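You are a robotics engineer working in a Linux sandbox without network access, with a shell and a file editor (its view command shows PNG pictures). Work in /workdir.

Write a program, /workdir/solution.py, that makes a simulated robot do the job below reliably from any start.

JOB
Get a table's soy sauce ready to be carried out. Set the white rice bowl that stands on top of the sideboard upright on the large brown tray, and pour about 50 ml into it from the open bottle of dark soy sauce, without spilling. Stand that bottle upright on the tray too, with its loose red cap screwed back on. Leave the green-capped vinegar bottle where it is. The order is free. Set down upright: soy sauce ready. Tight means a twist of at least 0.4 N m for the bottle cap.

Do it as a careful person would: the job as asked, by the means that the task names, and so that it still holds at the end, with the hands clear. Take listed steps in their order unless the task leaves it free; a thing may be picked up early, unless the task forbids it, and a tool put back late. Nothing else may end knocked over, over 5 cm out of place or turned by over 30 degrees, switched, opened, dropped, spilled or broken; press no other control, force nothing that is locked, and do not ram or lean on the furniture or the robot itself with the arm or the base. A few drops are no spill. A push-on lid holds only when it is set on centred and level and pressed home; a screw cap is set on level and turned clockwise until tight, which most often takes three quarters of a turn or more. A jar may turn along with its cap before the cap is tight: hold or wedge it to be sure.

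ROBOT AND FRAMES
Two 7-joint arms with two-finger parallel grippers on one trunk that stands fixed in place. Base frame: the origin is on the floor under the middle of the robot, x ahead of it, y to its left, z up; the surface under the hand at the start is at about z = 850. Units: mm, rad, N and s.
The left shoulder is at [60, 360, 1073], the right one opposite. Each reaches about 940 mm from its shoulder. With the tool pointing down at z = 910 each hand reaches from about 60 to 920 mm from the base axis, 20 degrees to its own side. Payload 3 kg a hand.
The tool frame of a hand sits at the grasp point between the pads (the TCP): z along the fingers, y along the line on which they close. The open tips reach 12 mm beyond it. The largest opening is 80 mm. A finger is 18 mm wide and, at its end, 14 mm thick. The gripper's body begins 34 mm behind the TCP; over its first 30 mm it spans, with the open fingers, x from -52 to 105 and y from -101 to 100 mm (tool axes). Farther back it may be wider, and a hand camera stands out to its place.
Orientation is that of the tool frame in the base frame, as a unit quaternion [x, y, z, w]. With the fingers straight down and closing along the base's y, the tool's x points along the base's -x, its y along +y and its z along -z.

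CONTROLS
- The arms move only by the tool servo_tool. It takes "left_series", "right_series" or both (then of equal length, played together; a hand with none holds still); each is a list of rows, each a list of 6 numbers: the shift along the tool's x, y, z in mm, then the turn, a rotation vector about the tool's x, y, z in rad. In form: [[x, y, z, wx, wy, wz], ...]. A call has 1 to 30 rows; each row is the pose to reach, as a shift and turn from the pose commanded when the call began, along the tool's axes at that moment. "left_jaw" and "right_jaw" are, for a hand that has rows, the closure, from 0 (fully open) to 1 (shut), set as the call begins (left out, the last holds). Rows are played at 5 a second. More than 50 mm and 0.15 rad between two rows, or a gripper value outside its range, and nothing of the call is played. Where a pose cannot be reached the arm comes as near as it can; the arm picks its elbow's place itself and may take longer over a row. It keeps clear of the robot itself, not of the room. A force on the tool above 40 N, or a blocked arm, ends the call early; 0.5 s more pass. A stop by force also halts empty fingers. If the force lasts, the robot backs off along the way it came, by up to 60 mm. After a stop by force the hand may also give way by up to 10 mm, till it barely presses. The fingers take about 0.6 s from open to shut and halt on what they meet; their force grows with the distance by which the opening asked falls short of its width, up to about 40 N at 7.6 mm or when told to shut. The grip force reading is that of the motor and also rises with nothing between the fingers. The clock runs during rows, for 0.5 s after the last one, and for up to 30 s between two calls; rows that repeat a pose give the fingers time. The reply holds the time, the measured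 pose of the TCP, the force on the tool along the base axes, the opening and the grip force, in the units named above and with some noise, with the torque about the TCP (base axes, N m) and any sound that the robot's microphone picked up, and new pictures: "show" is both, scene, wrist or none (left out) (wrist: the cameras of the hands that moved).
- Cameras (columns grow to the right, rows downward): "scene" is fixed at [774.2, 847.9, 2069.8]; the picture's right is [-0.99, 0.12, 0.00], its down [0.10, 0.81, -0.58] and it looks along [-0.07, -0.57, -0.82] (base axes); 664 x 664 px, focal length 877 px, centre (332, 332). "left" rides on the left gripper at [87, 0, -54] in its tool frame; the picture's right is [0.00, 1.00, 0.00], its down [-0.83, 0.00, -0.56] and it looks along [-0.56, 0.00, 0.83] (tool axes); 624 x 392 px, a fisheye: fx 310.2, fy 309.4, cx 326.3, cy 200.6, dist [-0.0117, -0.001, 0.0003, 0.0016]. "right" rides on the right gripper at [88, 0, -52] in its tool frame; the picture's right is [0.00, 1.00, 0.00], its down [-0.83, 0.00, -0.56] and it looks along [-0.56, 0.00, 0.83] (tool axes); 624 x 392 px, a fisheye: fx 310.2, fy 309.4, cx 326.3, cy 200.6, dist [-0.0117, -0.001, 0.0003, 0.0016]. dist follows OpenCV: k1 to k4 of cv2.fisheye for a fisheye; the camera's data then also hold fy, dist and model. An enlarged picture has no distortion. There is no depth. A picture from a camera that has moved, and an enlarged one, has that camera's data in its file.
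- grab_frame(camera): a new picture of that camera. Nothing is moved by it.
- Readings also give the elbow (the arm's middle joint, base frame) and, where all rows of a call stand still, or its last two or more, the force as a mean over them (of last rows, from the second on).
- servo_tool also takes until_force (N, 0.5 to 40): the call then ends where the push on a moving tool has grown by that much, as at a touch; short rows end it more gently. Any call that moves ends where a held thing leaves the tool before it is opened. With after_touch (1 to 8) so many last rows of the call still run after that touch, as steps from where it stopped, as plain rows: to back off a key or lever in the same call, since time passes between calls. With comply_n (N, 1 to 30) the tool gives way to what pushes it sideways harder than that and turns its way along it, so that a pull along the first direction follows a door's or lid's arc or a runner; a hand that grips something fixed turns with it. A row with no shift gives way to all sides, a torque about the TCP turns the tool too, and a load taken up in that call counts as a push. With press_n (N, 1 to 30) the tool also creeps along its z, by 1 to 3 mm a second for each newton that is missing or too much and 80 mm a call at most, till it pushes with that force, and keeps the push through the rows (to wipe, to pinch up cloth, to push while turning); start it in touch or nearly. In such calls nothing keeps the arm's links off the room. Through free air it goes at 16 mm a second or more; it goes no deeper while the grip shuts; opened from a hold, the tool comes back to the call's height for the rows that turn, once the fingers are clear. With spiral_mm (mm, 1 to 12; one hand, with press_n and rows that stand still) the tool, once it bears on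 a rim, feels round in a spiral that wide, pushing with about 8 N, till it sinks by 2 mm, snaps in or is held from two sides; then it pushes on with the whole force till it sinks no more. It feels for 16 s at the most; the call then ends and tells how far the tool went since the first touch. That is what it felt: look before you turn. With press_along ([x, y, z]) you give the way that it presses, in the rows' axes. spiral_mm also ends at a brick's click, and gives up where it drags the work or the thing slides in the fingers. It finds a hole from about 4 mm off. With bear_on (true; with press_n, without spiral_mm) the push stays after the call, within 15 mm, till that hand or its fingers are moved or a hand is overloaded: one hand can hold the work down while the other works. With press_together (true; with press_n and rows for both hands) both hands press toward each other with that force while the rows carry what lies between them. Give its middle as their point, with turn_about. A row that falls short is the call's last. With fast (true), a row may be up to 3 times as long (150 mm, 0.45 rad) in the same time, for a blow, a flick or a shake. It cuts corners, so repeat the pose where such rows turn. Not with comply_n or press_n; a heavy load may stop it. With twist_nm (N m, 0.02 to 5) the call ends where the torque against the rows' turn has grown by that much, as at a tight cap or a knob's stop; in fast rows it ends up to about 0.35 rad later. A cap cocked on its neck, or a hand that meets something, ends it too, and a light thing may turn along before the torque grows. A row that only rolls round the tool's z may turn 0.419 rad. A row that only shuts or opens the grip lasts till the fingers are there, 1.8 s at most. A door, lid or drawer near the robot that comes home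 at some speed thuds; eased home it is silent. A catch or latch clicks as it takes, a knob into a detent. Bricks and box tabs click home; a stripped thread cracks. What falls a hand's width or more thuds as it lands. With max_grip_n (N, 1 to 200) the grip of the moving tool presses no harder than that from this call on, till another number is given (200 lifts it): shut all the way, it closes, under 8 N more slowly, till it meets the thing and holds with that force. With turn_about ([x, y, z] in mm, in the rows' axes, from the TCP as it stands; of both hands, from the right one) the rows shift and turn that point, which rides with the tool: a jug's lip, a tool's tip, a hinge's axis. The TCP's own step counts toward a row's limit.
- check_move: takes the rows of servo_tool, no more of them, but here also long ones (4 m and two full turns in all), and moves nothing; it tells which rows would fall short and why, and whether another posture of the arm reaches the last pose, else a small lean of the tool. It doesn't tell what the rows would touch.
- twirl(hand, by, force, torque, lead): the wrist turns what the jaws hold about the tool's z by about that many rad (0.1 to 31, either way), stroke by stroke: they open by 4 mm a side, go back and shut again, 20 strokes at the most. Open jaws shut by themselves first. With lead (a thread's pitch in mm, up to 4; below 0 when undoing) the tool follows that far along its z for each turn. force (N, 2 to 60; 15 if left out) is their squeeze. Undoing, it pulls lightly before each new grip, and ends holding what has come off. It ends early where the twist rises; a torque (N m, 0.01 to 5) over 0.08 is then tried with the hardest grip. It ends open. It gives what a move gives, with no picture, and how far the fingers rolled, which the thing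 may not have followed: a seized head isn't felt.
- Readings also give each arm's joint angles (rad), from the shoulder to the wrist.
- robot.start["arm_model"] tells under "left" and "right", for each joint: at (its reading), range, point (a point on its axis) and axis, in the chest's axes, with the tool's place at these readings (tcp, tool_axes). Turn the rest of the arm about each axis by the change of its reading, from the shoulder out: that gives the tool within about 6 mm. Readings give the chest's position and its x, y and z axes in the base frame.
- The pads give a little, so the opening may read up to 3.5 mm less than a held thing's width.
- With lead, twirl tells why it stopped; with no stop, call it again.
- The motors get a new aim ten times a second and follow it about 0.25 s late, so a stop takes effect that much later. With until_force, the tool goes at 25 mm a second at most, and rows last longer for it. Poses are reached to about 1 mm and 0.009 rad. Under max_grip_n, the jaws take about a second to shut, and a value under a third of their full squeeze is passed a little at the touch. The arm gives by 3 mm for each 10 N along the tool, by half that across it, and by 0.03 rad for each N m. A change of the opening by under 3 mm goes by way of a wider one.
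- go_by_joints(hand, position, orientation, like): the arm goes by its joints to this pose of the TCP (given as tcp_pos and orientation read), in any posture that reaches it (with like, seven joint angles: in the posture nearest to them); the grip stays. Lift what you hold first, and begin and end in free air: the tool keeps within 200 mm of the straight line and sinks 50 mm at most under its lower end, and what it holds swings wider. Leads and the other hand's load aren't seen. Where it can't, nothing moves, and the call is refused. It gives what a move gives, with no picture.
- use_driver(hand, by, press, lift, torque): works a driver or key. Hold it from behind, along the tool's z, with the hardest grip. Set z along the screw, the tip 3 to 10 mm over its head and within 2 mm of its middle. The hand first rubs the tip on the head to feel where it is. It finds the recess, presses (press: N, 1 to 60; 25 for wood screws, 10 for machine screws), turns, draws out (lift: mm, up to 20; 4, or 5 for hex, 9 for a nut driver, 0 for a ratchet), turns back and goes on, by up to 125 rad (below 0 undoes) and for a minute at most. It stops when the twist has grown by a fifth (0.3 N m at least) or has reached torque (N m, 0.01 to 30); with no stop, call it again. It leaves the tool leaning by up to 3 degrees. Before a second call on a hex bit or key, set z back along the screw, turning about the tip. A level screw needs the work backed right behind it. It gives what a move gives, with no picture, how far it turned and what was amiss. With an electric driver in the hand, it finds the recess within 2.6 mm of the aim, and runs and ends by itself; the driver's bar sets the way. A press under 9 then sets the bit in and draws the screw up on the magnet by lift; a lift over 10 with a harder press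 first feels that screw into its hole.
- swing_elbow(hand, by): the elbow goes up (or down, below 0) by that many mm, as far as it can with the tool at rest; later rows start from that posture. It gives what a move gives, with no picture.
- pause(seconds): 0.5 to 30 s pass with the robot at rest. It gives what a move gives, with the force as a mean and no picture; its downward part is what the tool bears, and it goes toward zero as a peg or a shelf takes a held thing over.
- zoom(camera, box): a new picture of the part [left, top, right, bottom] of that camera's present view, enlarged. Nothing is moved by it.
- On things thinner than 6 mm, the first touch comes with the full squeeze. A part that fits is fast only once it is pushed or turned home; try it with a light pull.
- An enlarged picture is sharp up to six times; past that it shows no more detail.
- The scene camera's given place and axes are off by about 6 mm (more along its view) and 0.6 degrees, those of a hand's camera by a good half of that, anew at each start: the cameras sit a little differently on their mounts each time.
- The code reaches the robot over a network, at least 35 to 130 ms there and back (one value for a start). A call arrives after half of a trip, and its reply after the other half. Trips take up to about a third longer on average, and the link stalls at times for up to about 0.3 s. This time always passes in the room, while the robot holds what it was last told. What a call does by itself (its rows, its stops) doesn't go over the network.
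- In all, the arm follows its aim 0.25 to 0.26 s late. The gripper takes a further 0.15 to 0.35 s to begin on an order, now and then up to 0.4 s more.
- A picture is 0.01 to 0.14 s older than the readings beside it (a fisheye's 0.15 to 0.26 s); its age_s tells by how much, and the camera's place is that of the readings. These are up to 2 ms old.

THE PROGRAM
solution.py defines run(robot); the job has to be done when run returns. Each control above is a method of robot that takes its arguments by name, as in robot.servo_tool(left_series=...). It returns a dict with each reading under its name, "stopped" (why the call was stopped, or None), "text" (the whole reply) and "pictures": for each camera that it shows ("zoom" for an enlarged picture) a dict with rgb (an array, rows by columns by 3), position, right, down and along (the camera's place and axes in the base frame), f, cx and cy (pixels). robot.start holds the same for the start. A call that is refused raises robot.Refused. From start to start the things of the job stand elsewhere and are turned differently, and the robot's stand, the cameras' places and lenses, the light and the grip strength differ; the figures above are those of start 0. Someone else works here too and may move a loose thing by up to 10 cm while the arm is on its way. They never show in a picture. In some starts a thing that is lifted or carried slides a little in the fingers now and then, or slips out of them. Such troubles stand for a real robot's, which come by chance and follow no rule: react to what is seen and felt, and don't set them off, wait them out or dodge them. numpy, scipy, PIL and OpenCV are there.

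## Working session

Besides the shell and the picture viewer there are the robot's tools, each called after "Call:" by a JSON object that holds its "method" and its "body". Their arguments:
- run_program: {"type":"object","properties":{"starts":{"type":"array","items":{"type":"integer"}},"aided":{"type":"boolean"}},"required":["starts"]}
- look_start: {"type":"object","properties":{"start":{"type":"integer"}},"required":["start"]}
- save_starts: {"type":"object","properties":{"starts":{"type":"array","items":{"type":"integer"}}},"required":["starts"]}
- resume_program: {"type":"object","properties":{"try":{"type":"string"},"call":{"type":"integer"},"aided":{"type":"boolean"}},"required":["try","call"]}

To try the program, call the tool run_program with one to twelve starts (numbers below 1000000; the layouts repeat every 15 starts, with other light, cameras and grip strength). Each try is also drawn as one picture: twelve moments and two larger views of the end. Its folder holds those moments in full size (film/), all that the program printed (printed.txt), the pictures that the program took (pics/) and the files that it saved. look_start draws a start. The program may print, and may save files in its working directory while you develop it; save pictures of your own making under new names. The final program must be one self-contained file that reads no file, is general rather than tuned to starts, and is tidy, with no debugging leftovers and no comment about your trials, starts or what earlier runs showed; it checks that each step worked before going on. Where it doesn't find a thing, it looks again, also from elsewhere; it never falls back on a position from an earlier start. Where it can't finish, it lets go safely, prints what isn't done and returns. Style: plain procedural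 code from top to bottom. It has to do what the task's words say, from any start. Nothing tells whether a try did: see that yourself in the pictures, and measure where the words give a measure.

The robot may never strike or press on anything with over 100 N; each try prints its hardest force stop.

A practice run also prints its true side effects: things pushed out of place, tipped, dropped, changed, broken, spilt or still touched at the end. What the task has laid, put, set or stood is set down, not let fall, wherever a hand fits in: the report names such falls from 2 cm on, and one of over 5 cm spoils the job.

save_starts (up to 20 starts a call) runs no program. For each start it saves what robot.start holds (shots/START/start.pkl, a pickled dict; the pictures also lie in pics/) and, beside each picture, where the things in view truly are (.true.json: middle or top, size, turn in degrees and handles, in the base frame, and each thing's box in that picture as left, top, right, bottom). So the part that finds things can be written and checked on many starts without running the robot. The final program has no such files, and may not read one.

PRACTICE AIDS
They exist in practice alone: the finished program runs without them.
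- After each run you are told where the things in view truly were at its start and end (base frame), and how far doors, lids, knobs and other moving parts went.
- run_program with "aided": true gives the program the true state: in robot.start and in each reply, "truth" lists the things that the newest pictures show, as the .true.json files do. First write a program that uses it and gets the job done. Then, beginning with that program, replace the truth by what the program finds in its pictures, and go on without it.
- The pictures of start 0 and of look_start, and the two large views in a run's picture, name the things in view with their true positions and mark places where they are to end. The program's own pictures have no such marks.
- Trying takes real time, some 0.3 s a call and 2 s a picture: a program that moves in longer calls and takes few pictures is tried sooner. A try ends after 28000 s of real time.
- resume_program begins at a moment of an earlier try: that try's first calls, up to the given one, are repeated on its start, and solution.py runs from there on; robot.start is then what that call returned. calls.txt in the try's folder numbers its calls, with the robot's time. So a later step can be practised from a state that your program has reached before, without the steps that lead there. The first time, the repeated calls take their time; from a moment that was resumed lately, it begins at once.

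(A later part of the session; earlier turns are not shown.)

View /workdir/w/slid.png

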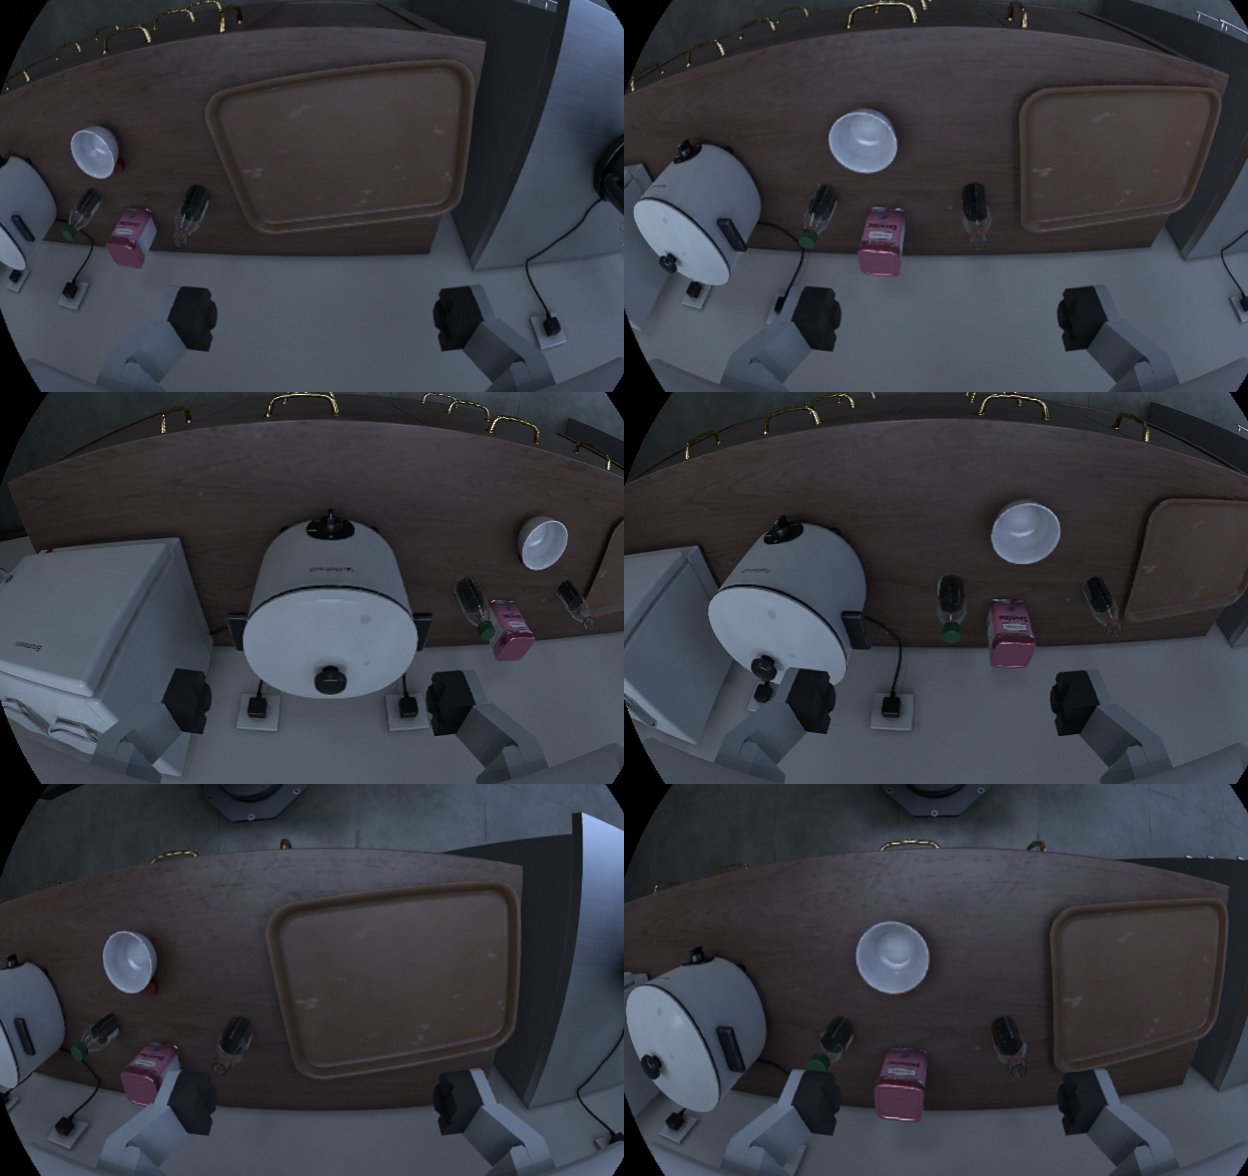

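```bash
cd /workdir && cp -r p p_027 && wc -l p/*.py && cat p/g_look.py
```

```text
   57 p/a_head.py
   94 p/b_arm.py
  153 p/c_see.py
   67 p/d_fit.py
  116 p/e_clear.py
  147 p/f_move.py
  132 p/g_look.py
  253 p/h_grip.py
   96 p/i_pour.py
  133 p/j_cap.py
  163 p/k_job.py
 1411 total


# ---------------------------------------------------------------- looking

def wide_view(robot, hand):
    return add_cues(make_view(hand, robot.grab_frame(camera=hand)['pictures'][hand]))


def closer(robot, view, shape, foot):
    """An enlarged view of a shape, unless it is large in the wide view already."""
    radius, height = OUTLINE[shape][0]
    middle = foot + height * UP
    half = int(max(52, (radius + 18) * view['focal'][0] / np.linalg.norm(middle - view['position'])))
    if half > 130:
        return view
    u, v = np.clip(project(view, middle), half, np.array(view['rgb'].shape[1::-1]) - half).astype(int).tolist()
    reply = robot.zoom(camera=view['hand'], box=[u - half, v - half, u + half, v + half])
    return make_view(view['hand'], reply['pictures']['zoom'])


def shape_of(name):
    if name != 'bottle' or 'cap on' not in DONE:
        return name
    return 'closed bottle' if 'tight' in DONE else 'capped bottle'


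def search(views, name, low, high):
    """The good matches for a thing, best first, that lie on the table and aren't some other thing."""
    normal, front, wall = WORLD['edges']
    others = [other for other in ('pot', 'tin', 'vinegar', 'bowl') if other != name and other in WORLD]
    return [on_floor(foot) for score, foot in candidates(views, shape_of(name), low, high, count=5)
            if score > 0.35 and front < foot[:2] @ normal < wall
            and all(np.linalg.norm((foot - WORLD[other])[:2]) > BULK[other][0] + 5 for other in others)]


def read_table(views):
    """Finds the table's edges, the tray and all things in some views. Gives the names of what is missing."""
    WORLD.clear()
    WORLD['edges'] = normal, front, wall = find_edges(views)
    low, high = np.array([front - 50, SEEN_Y[0]]), np.array([wall + 50, SEEN_Y[1]])
    _, middle, yaw = find_tray(views, low, high, np.radians(np.arange(0, 180, 6)))
    score, *WORLD['tray'] = max((find_tray([view], middle - 20, middle + 20, yaw + np.radians(np.arange(-5, 6)))
                                 for view in views), key=lambda match: match[0])
    missing = ['tray'] if score < 0.1 else []
    if candidates(views, 'closed bottle', low, high)[0][0] > max(0.4, candidates(views, 'cap', low, high)[0][0]):
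        DONE.add('cap on')
    else:
        DONE.difference_update(('cap on', 'tight'))
    for name in ('pot', 'tin', 'vinegar', 'bowl', 'bottle') + (() if 'cap on' in DONE else ('cap',)):
        found = search(views, name, low, high)
        if found:
            WORLD[name] = ROUGH[name] = found[0]
        else:
            missing.append(name)
    return missing


def survey(robot):
    """Looks over the whole table with both hands; from more places if something isn't found."""
    views = []
    for places in ({'left': [(470., 400.), (470., 100.)], 'right': [(470., -430.), (470., -150.)]},
                   {'left': [(570., 300., rad(75)), (570., 50., rad(75))], 'right': [(570., -200., rad(75))]}):
        for hand in HANDS:
            set_jaw(robot, hand, 80)
            for place in places[hand]:
                overlook(robot, hand, *place)
                views.append(wide_view(robot, hand))
            park(robot, hand)
        missing = read_table(views)
        if not missing:
            return
    needed = [name for name in missing if name in ('tray', 'bowl', 'bottle', 'cap')]
    if needed:
        raise Trouble('not found: ' + ', '.join(needed))


def check_neighbours(view):
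    """Notes where the tin and the vinegar bottle are if a view from above shows that they have left their places."""
    for name in WORLD.keys() & {'tin', 'vinegar'} if view['position'][2] > TABLE + 215 else ():
        (stayed, _), (score, foot) = (candidates([view], name, WORLD[name][:2] - reach, WORLD[name][:2] + reach, count=1)[0]
                                      for reach in (20, 110))
        if score > max(0.6, 1.5 * stayed):
            WORLD[name] = ROUGH[name] = foot


def locate(robot, hand, name):
    """Measures a standing thing from near by, also if it has been moved a little."""
    view, shape = wide_view(robot, hand), shape_of(name)
    check_neighbours(view)
    for guess in [WORLD[name]] + search([view], name, WORLD[name][:2] - 130, WORLD[name][:2] + 130)[:3]:
        foot, share = fit_outline(closer(robot, view, shape, guess), shape, guess)
        if share > 0.6 and abs(foot[2] - on_floor(foot)[2]) < 12:
            break
    else:
        raise Trouble(f'the {name} is not standing where it was')
    WORLD[name] = on_floor(foot)
    # The survey errs alike for things that stand close together.
    if name == 'cap' and np.linalg.norm(WORLD[name] - ROUGH[name]) < 20:
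        WORLD.update({other: ROUGH[other] + WORLD[name] - ROUGH[name] for other in WORLD.keys() & {'tin', 'vinegar'}})
    return foot, view


def tray_moved(robot, hand):
    """Looks at the tray again. If it has clearly gone elsewhere, notes that and says so."""
    middle, yaw = WORLD['tray']
    view = wide_view(robot, hand)
    stayed = find_tray([view], middle - 12, middle + 12, yaw + np.radians([-3, 0, 3]))[0]
    score, *tray = find_tray([view], middle - 120, middle + 120, yaw + np.radians(np.arange(-30, 31, 3)))
    if score < max(0.1, 1.5 * stayed):
        return False
    WORLD['tray'] = tray
    return True


def calibrate(robot, hand, name, azimuth):
    """Finds how a hand's camera sits on its mount, by looking at one thing from three sides."""
    equations, seen = [], []
    for k, turn in enumerate(np.radians([-55, 55, 0])):
        target = WORLD[name] + HOVER * UP, frame(azimuth + turn, rad(90))
        if k == 0:
            fly(robot, hand, target, posture(hand, target))
        glide(robot, hand, target)
        foot, view = locate(robot, hand, name)
        equations.append(np.c_[np.eye(3)[:, :2], -view['axes'].T])
        seen.append(foot - on_floor(foot)[2] * UP)
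    equations, seen = np.concatenate(equations), np.concatenate(seen)
    solution = np.linalg.lstsq(equations, seen, rcond=None)[0]
    if abs(equations @ solution - seen).max() > 1.5:
        raise Trouble(f'the {name} did not stay put')
    WORLD[name] = on_floor(solution)
    MOUNT[hand] = MOUNT[hand] + solution[2:]
    DONE.add(hand + ' camera')
```

```bash
cd /workdir && cat p/k_job.py && cat p/a_head.py
```

```text
# ---------------------------------------------------------------- the job

def bowl_spots():
    """Spots on the tray where the bowl can be poured into and doesn't bar the way to the bottle."""
    places = list(itertools.islice(tray_places('bowl', [660., 400.]), 20))
    spots, bowl = [], WORLD['bowl']
    for least, foot in itertools.product((16., 8.), places):
        WORLD['bowl'] = foot
        if 'poured' in DONE or choose_grip('left', pouring_grips(), way_to_pour, least):
            spots.append((foot, None))
        if len(spots) == 3:
            break
    WORLD['bowl'] = bowl
    return spots


def bring_bowl(robot):
    """Stands the bowl on the tray with the left hand, or moves it into that hand's reach with the right one."""
    if not bowl_spots():
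        return bring_to_capping_spot(robot)
    if move_thing(robot, 'left', rim_grips(), bowl_spots):
        return
    if not move_thing(robot, 'right', rim_grips(), lambda: any_way_round(table_places('bowl', [560., -100.], 60.))):
        raise Trouble('the bowl cannot be gripped')


def pour_sauce(robot):
    if 'left camera' not in DONE:
        calibrate(robot, 'left', 'bowl', rad(160))
    grip = choose_grip('left', pouring_grips(), way_to_pour)
    if grip is None:
        return bring_to_capping_spot(robot)
    spots = capping_spots() + [(WORLD['bottle'], grip['azimuth'])]
    pick_up(robot, 'left', grip)
    if not check_bottle(robot):
        raise Trouble('the bottle does not sit well in the fingers')
    plan = way_to_pour('left', GRIP['left'], pose('left'), joints('left'))
    if plan is None:
        raise Trouble('the bottle cannot be brought to the bowl')
    carry(robot, 'left', plan[0])
    try:
        volume = pour(robot, plan[1])
    finally:
        if 'left' in CARRYING:
            tilt_bottle(robot, plan[1], 0., rad(3))
    print(f'The bowl holds about {volume:.0f} ml.')
    if volume < WANTED - 8:
        raise Trouble('too little sauce came out')
    DONE.add('poured')
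    set_down(robot, 'left', lambda: spots)


def bring_to_capping_spot(robot):
    """Moves the bottle into the open: by its side or, while it has no cap, by its neck."""
    if move_thing(robot, 'left', pouring_grips(), capping_spots):
        return
    for hand in HANDS if 'cap on' not in DONE else ():
        if move_thing(robot, hand, neck_grips(), lambda: any_way_round(foot for foot, _ in capping_spots())):
            return
    raise Trouble('the bottle cannot be brought to where both hands reach it')


def bring_cap_nearer(robot):
    ideal = WORLD['cap'][:2] - [150, 100]
    if not move_thing(robot, 'right', cap_grips(), lambda: any_way_round(table_places('cap', ideal, 110.))):
        raise Trouble('the cap cannot be gripped')


def put_cap_on(robot):
    """Sets the cap on the neck. A cap that is in the way, or that only a leaning hand can get, is first put nearer."""
    if capping_grip(WORLD['bottle']) is None or np.linalg.norm(WORLD['bottle'] - WORLD['cap']) < 90:
        return bring_to_capping_spot(robot) if capping_spots() else bring_cap_nearer(robot)
    if 'right camera' not in DONE:
        calibrate(robot, 'right', 'bottle', rad(-75))
    grip = choose_grip('right', cap_grips([0]), way_over_bottle)
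    if grip is None:
        return bring_cap_nearer(robot)
    pick_up(robot, 'right', grip)
    plan = way_over_bottle('right', GRIP['right'], pose('right'), joints('right'))
    if plan is None:
        raise Trouble('the cap cannot be brought to the bottle')
    carry(robot, 'right', plan[0])
    seat_cap(robot, plan[1])
    withdraw(robot, 'right')
    DONE.add('cap on')
    TURNS.clear()
    del WORLD['cap']
    locate(robot, 'right', 'bottle')


def tighten_cap(robot):
    """Holds the bottle on the table with the left hand and screws the cap tight with the right one."""
    grip = capping_grip(WORLD['bottle'])
    if grip is None:
        return bring_to_capping_spot(robot)
    take(robot, 'left', grip)
    hover = over_bottle(WORLD['bottle'], HOVER, grip['azimuth'] + STROKE)
    fly(robot, 'right', hover, posture('right', hover))
    locate(robot, 'right', 'bottle')
    GRIP['right'] = cap_grips([0])[0]
    glide(robot, 'right', over_bottle(WORLD['bottle'], HOVER - 15, grip['azimuth'] + STROKE))
    screw_cap(robot, grip['azimuth'])
    DONE.add('tight')


def bring_bottle(robot):
    ideal = WORLD['bottle'][:2]
    if not move_thing(robot, 'left', closed_bottle_grips(), lambda: any_way_round(tray_places('bottle', ideal))):
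        raise Trouble('the closed bottle cannot be gripped')


def clear_hands(robot):
    """Sets down whatever is carried, lets go of everything and parks both hands."""
    for hand in HANDS[::-1]:
        if hand in CARRYING:
            p, R = pose(hand)
            name, here = GRIP[hand]['name'], (p + R @ GRIP[hand]['foot'])[:2]
            set_down(robot, hand, lambda: any_way_round(table_places(name, here, 60.), 20))
        if hand in GRIP:
            withdraw(robot, hand)
        park(robot, hand)


def steps_left():
    """What is still to do, as (words, step)."""
    return [(words, step) for words, step, done in (
        ('the bowl is not on the tray', bring_bowl, set_on_tray('bowl')),
        ('the sauce is not poured', pour_sauce, 'poured' in DONE),
        ('the cap is not on the bottle', put_cap_on, 'cap on' in DONE),
        ('the cap is not screwed tight', tighten_cap, 'tight' in DONE),
        ('the bottle is not on the tray', bring_bottle, set_on_tray('bottle'))) if not done]


def run(robot):
    for table in (STATE, WORLD, ROUGH, WOOD, GRIP, FAILED, CARRYING, TURNS, DONE):
        table.clear()
    remember(robot.start)
    read_arms(robot.start)
    MOUNT.update(left=np.zeros(3), right=np.zeros(3))
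    surveyed, troubles = False, 0
    for _ in range(40):
        try:
            clear_hands(robot)
            if not surveyed:
                survey(robot)
                surveyed = True
                if not steps_left():
                    print('Soy sauce ready.')
                    return
            steps_left()[0][1](robot)
            surveyed = bool(steps_left())
        except (Trouble, robot.Refused) as trouble:
            print(f'Trying again: {trouble}.')
            surveyed, troubles = surveyed and isinstance(trouble, Rethink), troubles + 1
            if troubles == 12:
                break
    try:
        clear_hands(robot)
    except (Trouble, robot.Refused) as trouble:
        print(f'The hands could not be cleared: {trouble}.')
    print('Not done: ' + '; '.join(words for words, _ in steps_left()) + '.')
"""Puts the rice bowl on the tray, pours about 50 ml of soy sauce into it, screws the
bottle's cap back on and stands the bottle on the tray. Units: mm, rad, N, s."""
import functools
import heapq
import itertools
import math

import cv2
import numpy as np
from scipy.ndimage import maximum_filter1d
from scipy.optimize import least_squares
from scipy.spatial.distance import cdist
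from scipy.spatial.transform import Rotation

rad = math.radians
UP = np.array([0., 0., 1.])
HANDS = ('left', 'right')

TABLE = 850.                      # height of the sideboard's top
TRAY_FLOOR, TRAY_RIM = 4., 22.    # above the table
TRAY_OUTER = np.array([215., 160.])
TRAY_FLAT = np.array([185., 130.])
BOWL_HEIGHT, BOTTLE_HEIGHT = 59., 133.
RING_HEIGHT = 115.5               # the red ring under the bottle's thread
CAUGHT = (29, 35, 48), (128, 108, 89)   # openings on the bottle's shoulder, and the TCP's height over its foot then
CAP_HEIGHT = 16.
SEATED, CLOSED = 139., 136.3      # the cap's top over the bottle's foot, before and after screwing

# Radius and height of the upright cylinder that holds each thing.
BULK = {'bowl': (54, 59), 'bottle': (25, 137), 'cap': (15, 16), 'vinegar': (25, 137),
        'tin': (50, 116), 'pot': (150, 247)}

SEEN_Y = (-600., 620.)            # the stretch of the sideboard that is looked over and worked on
LIFT = 25.                        # a carried thing's least height over its floor
HOVER = 178.                      # the TCP's height for looking down on the bottle or the bowl
WANTED = 50.                      # ml of sauce
TIGHT = 0.6                       # N m aimed for on the cap

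STATE = {}                        # the newest readings
ARM = {}                          # each arm's kinematic model
WORLD = {}                        # each thing's foot point; the tray's pose; the table's edges
ROUGH = {}                        # each thing's foot point as the last survey gave it
MOUNT = {}                        # each hand camera's offset from its given place, in its own axes
WOOD = {}                         # the table's colour in each hand camera
GRIP = {}                         # the grip that each hand has on a thing, or is about to take
FAILED = []                       # the grips that could not be taken
CARRYING = set()                  # the hands that have lifted their thing
TURNS = []                        # how far each stroke has turned the cap
DONE = set()                      # what has been achieved so far


class Trouble(Exception):
    """A step could not be done as planned."""


class Rethink(Trouble):
    """A closer look has spoilt the plan; what is known of the table still holds."""
```

```bash
cd /workdir && cat p/h_grip.py p/f_move.py
```

```text
# ---------------------------------------------------------------- picking up and setting down

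def make_grip(name, azimuth, R, offset, way, opening, width, cost):
    """A way to hold a thing. It keeps, in tool axes, the thing's foot point and axes (x toward the
    azimuth) and the way out to where the open hand is clear of it."""
    return dict(name=name, azimuth=azimuth, foot=-R.T @ offset, axes=R.T @ rotation(azimuth * UP), way=R.T @ way,
                opening=opening, width=width, cost=cost)


def rim_grips():
    """Pinches of the bowl's wall from above, leaning like the wall."""
    return [make_grip('bowl', azimuth, frame(azimuth, rad(90)) @ rotation([side * rad(11), 0, 0]),
                      side * 50.2 * heading(azimuth - rad(90)) + 49 * UP, 40 * UP, 40, 3.6, 2 * abs(azimuth - math.pi))
            for azimuth in np.radians(np.arange(0, 360, 15)) for side in (-1, 1)]


def top_grips(name, top, leans, width=28.6):
    """Grips from above on the cap or the bottle's neck. A hand that leans toward its
    camera also grips a little to that side, which keeps its back off a neighbour."""
    return [make_grip(name, azimuth, frame(azimuth, rad(90 + lean)),
                      (top + abs(lean) / 9) * UP + max(lean, 0) / 4 * heading(azimuth), 35 * UP, 50, width,
                      2 * abs(azimuth - rad(220)) + (12 + abs(lean) / 4 if lean else 0))
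            for azimuth in np.radians(np.arange(40, 400, 15)) for lean in leans]


def side_grip(azimuth, pitch, height, beyond, cost=0.):
    R = frame(azimuth, rad(pitch))
    return make_grip('bottle', azimuth, R, height * UP - beyond * heading(azimuth), -55 * R[:, 2], 80, 48.1,
                     cost + 5 * abs(azimuth + rad(80)))


SIDE_AZIMUTHS = np.radians(np.arange(-140, -19, 7.5))
LEANS = (0, 12, 24, -20, -40)


def pouring_grips():
    return [side_grip(azimuth, *style) for azimuth in SIDE_AZIMUTHS for style in ((12, 66, 2, 0), (19, 69, 3, 12))]


def holding_grips():
    """Low, level grips that leave room above the bottle for the other hand."""
    return [side_grip(azimuth, 8, 55, 4) for azimuth in SIDE_AZIMUTHS if rad(-106) < azimuth < rad(-44)]


def grip_pose(grip, foot, azimuth=None, tilt=0.):
    """The hand's pose when the gripped thing has its foot at a point, faces an azimuth and tilts that way."""
    R = rotation((grip['azimuth'] if azimuth is None else azimuth) * UP) @ rotation([0, tilt, 0]) @ grip['axes'].T
    return foot - R @ grip['foot'], R


def way_out(grip, at):
    """The poses from a grip to above everything."""
    near = at[0] + at[1] @ grip['way'], at[1]
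    return [at, near, raised(near, safe_level(at[1]))]


def grip_room(hand, grip, at):
    """The open hand's least clearance at a grip and on its way out."""
    shape = hand_shape(grip['opening']) @ at[1].T
    at, near, above = (p for p, _ in way_out(grip, at))
    return gaps(np.concatenate([p + shape for p in (at, (at + near) / 2, near, above)]), grip['name'], hand).min()


def usable(hand, grips, foot, least=5.):
    """The grips that can be taken on a thing at a place, with their joint angles. The roomy and cheap
    ones come first, those like a failed one later; a grip's room is only worked out when it could be the next."""
    def failures(grip):
        return sum(old['name'] == grip['name'] and abs(old['azimuth'] - grip['azimuth']) < rad(20) for old in FAILED)
    queue = [(grip['cost'] + 8 * failures(grip), k, False) for k, grip in enumerate(grips)]
    heapq.heapify(queue)
    while queue:
        cost, k, measured = heapq.heappop(queue)
        at = grip_pose(grips[k], foot)
        if measured:
            q = posture(hand, at)
            if q is not None and follow(hand, way_out(grips[k], at), q) is not None:
                yield grips[k], q
        elif (clear := grip_room(hand, grips[k], at)) > least:
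            heapq.heappush(queue, (cost + np.interp(clear, [0, 12, 30], [54, 18, 0]), k, True))


def way_to_spot(hand, grip, start, q, spots):
    """The first of some spots to which a gripped thing can be carried and where it can be let go:
    the route, the foot point and the azimuth. A spot is a foot point and an azimuth, or None for any."""
    for foot, azimuth in spots:
        for azimuth in grip['azimuth'] + np.radians([0, 45, -45, 90, -90]) if azimuth is None else [azimuth]:
            at = grip_pose(grip, foot, azimuth)
            if posture(hand, at) is None or grip_room(hand, grip, at) < 12:
                continue
            way = route(hand, start, grip_pose(grip, foot + LIFT * UP, azimuth), q, loaded_shape(grip), grip['name'])
            if way and follow(hand, [way[0][-1]] + way_out(grip, at), way[1], grip['name']) is not None:
                return way[0], foot, azimuth
    return None


def choose_grip(hand, grips, onward, least=5.):
    """The best grip after which onward(hand, grip, lifted pose, joint angles) finds a way, or None."""
    foot = WORLD[grips[0]['name']]
    for grip, q in itertools.islice(usable(hand, grips, foot, least), 12):
        if onward(hand, grip, grip_pose(grip, foot + LIFT * UP), q):
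            return grip
    return None


def take(robot, hand, grip):
    """Comes down to a thing, looking at it twice on the way, and shuts the fingers on it."""
    name = grip['name']
    FAILED.append(grip)
    for stage in (2, 1, 0):
        at = grip_pose(grip, WORLD[name])
        way, q = way_out(grip, at), posture(hand, at)
        q = None if q is None else follow(hand, way, q)
        if q is None or grip_room(hand, grip, at) < 2:
            raise Rethink(f'the {name} has to be gripped another way')
        if stage == 2:
            fly(robot, hand, way[2], q)
            set_jaw(robot, hand, grip['opening'])
            locate(robot, hand, name)
        elif stage == 1:
            glide(robot, hand, way[2], within=8.)
            glide(robot, hand, way[1])
            before = WORLD[name]
            if np.linalg.norm((locate(robot, hand, name)[0] - before)[:2]) > 12:
                raise Trouble(f'the {name} has been moved')
        else:
            GRIP[hand] = dict(grip)
            glide(robot, hand, way[1])
            glide(robot, hand, at, within=1., until_force=4.)
    set_jaw(robot, hand, 0)
    if not gripping(hand):
        raise Trouble(f'the {hand} hand missed the {name}')
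    FAILED.pop()
    # The fingers centre the thing between them; across them it stays where it stood.
    p, R = pose(hand)
    GRIP[hand].update(width=STATE[hand + '_width'], foot=np.where([True, False, True], R.T @ (WORLD[name] - p), grip['foot']))


def pick_up(robot, hand, grip):
    take(robot, hand, grip)
    CARRYING.add(hand)
    DONE.discard(grip['name'] + ' set down')
    p, R = pose(hand)
    glide(robot, hand, (p + LIFT * UP, R))


def carry(robot, hand, way):
    """Takes the gripped thing slowly along a route, feeling for obstacles. With
    the bottle held by its side, it is enough that the load leaves the hand."""
    path = spread([pose(hand)] + way, 0.09)[1:]
    for k in range(0, len(path), 30):
        play_through(robot, hand, path[k:k + 30], until_force=1.5 if by_side(GRIP[hand]) else 5.)
    glide(robot, hand, way[-1])


def check_bottle(robot, view=None):
    """Measures by its red ring how the open bottle sits in the left hand, and tells whether it sits well.
    A clear shift of the ring along the fingers means that the bottle has turned between the pads."""
    grip = GRIP['left']
    p, R = pose('left')
    foot, axes = p + R @ grip['foot'], R @ grip['axes']
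    view = view or wide_view(robot, 'left')
    seen, share = max((fit_outline(view, 'bottle', foot - slide * axes[:, 2], axes) for slide in (0, 11, 22)),
                      key=lambda fit: fit[1] - np.linalg.norm(fit[0] - foot) / 200)
    ahead, ring = (seen - foot) @ axes[:, 0], seen + RING_HEIGHT * axes[:, 2]
    if abs(ahead) > 1.8:
        axes = axes @ rotation([0, math.atan2(ahead, RING_HEIGHT - 67), 0])
        seen, share = fit_outline(view, 'bottle', ring - RING_HEIGHT * axes[:, 2], axes)
    if share > 0.5:
        grip['foot'], grip['axes'] = R.T @ (seen - p), R.T @ axes
    return share > 0.5 and (p - seen) @ axes[:, 2] < 80


def withdraw(robot, hand):
    """Opens the fingers and draws them off the thing."""
    CARRYING.discard(hand)
    grip = GRIP.pop(hand)
    set_jaw(robot, hand, grip['opening'])
    glide(robot, hand, way_out(grip, pose(hand))[1])


def set_down(robot, hand, spots):
    """Carries the thing to the first fitting spot that spots() names, stands it there and checks that it stands."""
    grip = GRIP[hand]
    name, open_bottle = grip['name'], by_side(grip) and 'cap on' not in DONE
    if open_bottle:
        check_bottle(robot)
    for _ in range(3):
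        plan = way_to_spot(hand, grip, pose(hand), joints(hand), spots())
        if plan is None:
            raise Trouble(f'no place was found for the {name}')
        way, foot, azimuth = plan
        carry(robot, hand, way)
        if inside_tray(foot) < 0 or not tray_moved(robot, hand):
            break
    if open_bottle:
        check_bottle(robot)
    glide(robot, hand, grip_pose(grip, foot + LIFT * UP, azimuth))
    if not feel_down(robot, hand, LIFT + 20, 3.):
        raise Trouble(f'nothing was felt under the {name}')
    WORLD[name] = foot
    DONE.add(name + ' set down')
    withdraw(robot, hand)
    locate(robot, hand, name)


def move_thing(robot, hand, grips, spots):
    """Picks a thing up and sets it down at one of some spots. Tells whether this hand could."""
    places = spots()
    grip = choose_grip(hand, grips, lambda *state: way_to_spot(*state, places))
    if grip:
        pick_up(robot, hand, grip)
        set_down(robot, hand, spots)
    return bool(grip)


def ranked_places(cost, apart=35.):
    """Foot points all over the table, cheapest first and some way apart. Those that cost inf are left out."""
    normal, front, wall = WORLD['edges']
    points = plane(np.arange(front - 50, wall, 10.), np.arange(*SEEN_Y, 10.), TABLE).reshape(-1, 3)
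    costs = cost(points)
    while np.isfinite(costs.min()):
        best = points[costs.argmin()]
        yield on_floor(best)
        costs[np.linalg.norm(points - best, axis=1) < apart] = np.inf


def table_places(name, ideal, space):
    """Free places for a thing on the bare table, near an ideal point and with some space round them if possible."""
    def cost(points):
        normal, front, _ = WORLD['edges']
        free = gaps(points, name) - BULK[name][0]
        fits = (free > 20) & (inside_tray(points) < 0) & (points[:, :2] @ normal > front + BULK[name][0] + 30)
        return np.where(fits, np.linalg.norm(points[:, :2] - ideal, axis=1) + 4 * np.maximum(space - free, 0), np.inf)
    return ranked_places(cost)


def tray_places(name, ideal):
    """Free places for a thing well inside the tray, near an ideal point."""
    def cost(points):
        free = gaps(points, name) - BULK[name][0]
        fits = (free > 15) & (inside_tray(points) > 0)
        return np.where(fits, np.linalg.norm(points[:, :2] - ideal, axis=1) + 4 * np.maximum(40 - free, 0), np.inf)
    return ranked_places(cost)


def any_way_round(places, count=6):
    return [(foot, None) for foot in itertools.islice(places, count)]


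def set_on_tray(name):
    return name + ' set down' in DONE and name in WORLD and inside_tray(WORLD[name]) > BULK[name][0] - 5


# ---------------------------------------------------------------- moving

def remember(reply):
    STATE.update(reply)
    return reply


def pose(hand):
    return np.array(STATE[hand + '_tcp_pos'], float), Rotation.from_quat(STATE[hand + '_orientation']).as_matrix()


def joints(hand):
    return np.array(STATE[hand + '_joint angles'], float)


def gripping(hand):
    width = GRIP[hand]['width']
    return max(width / 3, width - 5) < STATE[hand + '_width'] < width + 5


def by_side(grip):
    return grip['opening'] == 80


def check_hold(hand):
    """Makes sure that the carried thing hasn't slipped. A bottle that the fingers have caught
    by its shoulder is kept hold of, unless it has come to stand on the table or the tray."""
    grip, width = GRIP[hand], STATE[hand + '_width']
    if width > max(grip['width'] - 2.5, 1):
        return
    caught = by_side(grip) and width > 20
    if caught:
        p, R = pose(hand)
        axis = grip['axes'][:, 2]
        grip.update(width=width, foot=grip['foot'] - (grip['foot'] @ axis + np.interp(width, *CAUGHT)) * axis)
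        foot = p + R @ grip['foot']
        caught = foot[2] > on_floor(foot)[2] + 10
    if not caught:
        CARRYING.remove(hand)
    raise Trouble(f"the {grip['name']} slipped in the {hand} hand")


def play(robot, hand, poses, **options):
    p0, R0 = pose(hand)
    rows = [np.r_[R0.T @ (p - p0), R0.T @ turn_between(R0, R)].tolist() for p, R in poses]
    reply = remember(robot.servo_tool(**{hand + '_series': rows}, **options))
    if hand in CARRYING:
        check_hold(hand)
    return reply


def play_through(robot, hand, poses, **options):
    """Plays poses that nothing should get in the way of."""
    reply = play(robot, hand, poses, **options)
    if reply['stopped']:
        raise Trouble(f"the {hand} hand was stopped: {reply['stopped']}")
    return reply


def glide(robot, hand, goal, within=3., **options):
    """Moves smoothly in a straight line and makes sure that the hand got there."""
    for _ in range(3):
        start = pose(hand)
        if steps_needed(start, goal, within, 0.015) == 1:
            return
        n = steps_needed(start, goal, 26., 0.09) + 2
        if n > 30:
            glide(robot, hand, between(start, goal, 0.5), within, **options)
            return glide(robot, hand, goal, within, **options)
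        shares = (1 - np.cos(np.arange(1, n + 1) / n * math.pi)) / 2
        play_through(robot, hand, [between(start, goal, share) for share in shares], **options)
    if steps_needed(pose(hand), goal, 4., 0.03) > 1:
        raise Trouble(f'the {hand} hand fell short of its goal')


def feel_down(robot, hand, depth, force):
    """Sinks slowly till the hand is pushed back. Tells whether it was."""
    p, R = pose(hand)
    poses = [(p - sunk * UP, R) for sunk in np.linspace(0, depth, 31)[1:]]
    return bool(play(robot, hand, poses, until_force=force)['stopped'])


def set_jaw(robot, hand, opening):
    remember(robot.servo_tool(**{hand + '_series': [[0.] * 6], hand + '_jaw': 1 - opening / 80}))


def pulled_in(hand, target, level):
    """A pose raised to a level, and drawn toward the shoulder so that it stays in reach."""
    p, R = raised(target, level)
    inward = (ARM[hand]['point'][1] - p) * [1, 1, 0]
    far = np.linalg.norm(inward)
    return p + inward / far * (p[2] - target[0][2]) * 0.5 * ramp(far, 550, 750), R


def swing_over(robot, hand, goal, q):
    """Rises till the arm can swing by its joints to above a pose, and does so. Tells whether it could."""
    for level in range(int(TABLE) + 220, int(TABLE) + 480, 40):
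        up, over = pulled_in(hand, pose(hand), level), pulled_in(hand, goal, level)
        q0, q1 = follow(hand, [pose(hand), up], joints(hand)), follow(hand, [goal, over], q)
        if q0 is None or q1 is None:
            continue
        swing = np.linspace(q0, q1, 12)
        poses = [forward(hand, angles)[:2] for angles in swing]
        if room(hand, poses, hand_shape(80)) < 45 or not forearm_clear(hand, swing):
            continue
        glide(robot, hand, up)
        try:
            reply = remember(robot.go_by_joints(hand=hand, position=over[0].tolist(), like=q1.tolist(),
                                                orientation=Rotation.from_matrix(over[1]).as_quat().tolist()))
        except robot.Refused:
            continue
        if reply['stopped']:
            raise Trouble(f"the {hand} hand was stopped: {reply['stopped']}")
        return True
    return False


def high_pose(x, y, pitch=rad(97)):
    """A pose from which a hand's camera overlooks the table."""
    return np.array([x, y, TABLE + 410]), frame(math.pi, pitch)


def fly(robot, hand, goal, q):
    """Takes an empty hand over everything to a pose that is also above everything, into the posture q.
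    Where the direct swing isn't clear, it goes by way of a high pose near the robot."""
    if q is None:
        raise Trouble(f'the {hand} hand does not reach that far')
    glide(robot, hand, raised(pose(hand), safe_level(pose(hand)[1])))
    stopovers = [high_pose(400., y if hand == 'left' else -y) for y in (100., 250., -50.)]
    while not swing_over(robot, hand, goal, q):
        if not stopovers:
            raise Trouble(f'no way was found for the {hand} arm')
        stopover = stopovers.pop(0)
        swing_over(robot, hand, stopover, posture(hand, stopover))
    glide(robot, hand, goal)


def overlook(robot, hand, *place):
    target = high_pose(*place)
    if steps_needed(pose(hand), target, 3., 0.015) > 1:
        fly(robot, hand, target, posture(hand, target))


def park(robot, hand):
    overlook(robot, hand, 350., 430. if hand == 'left' else -430.)
```

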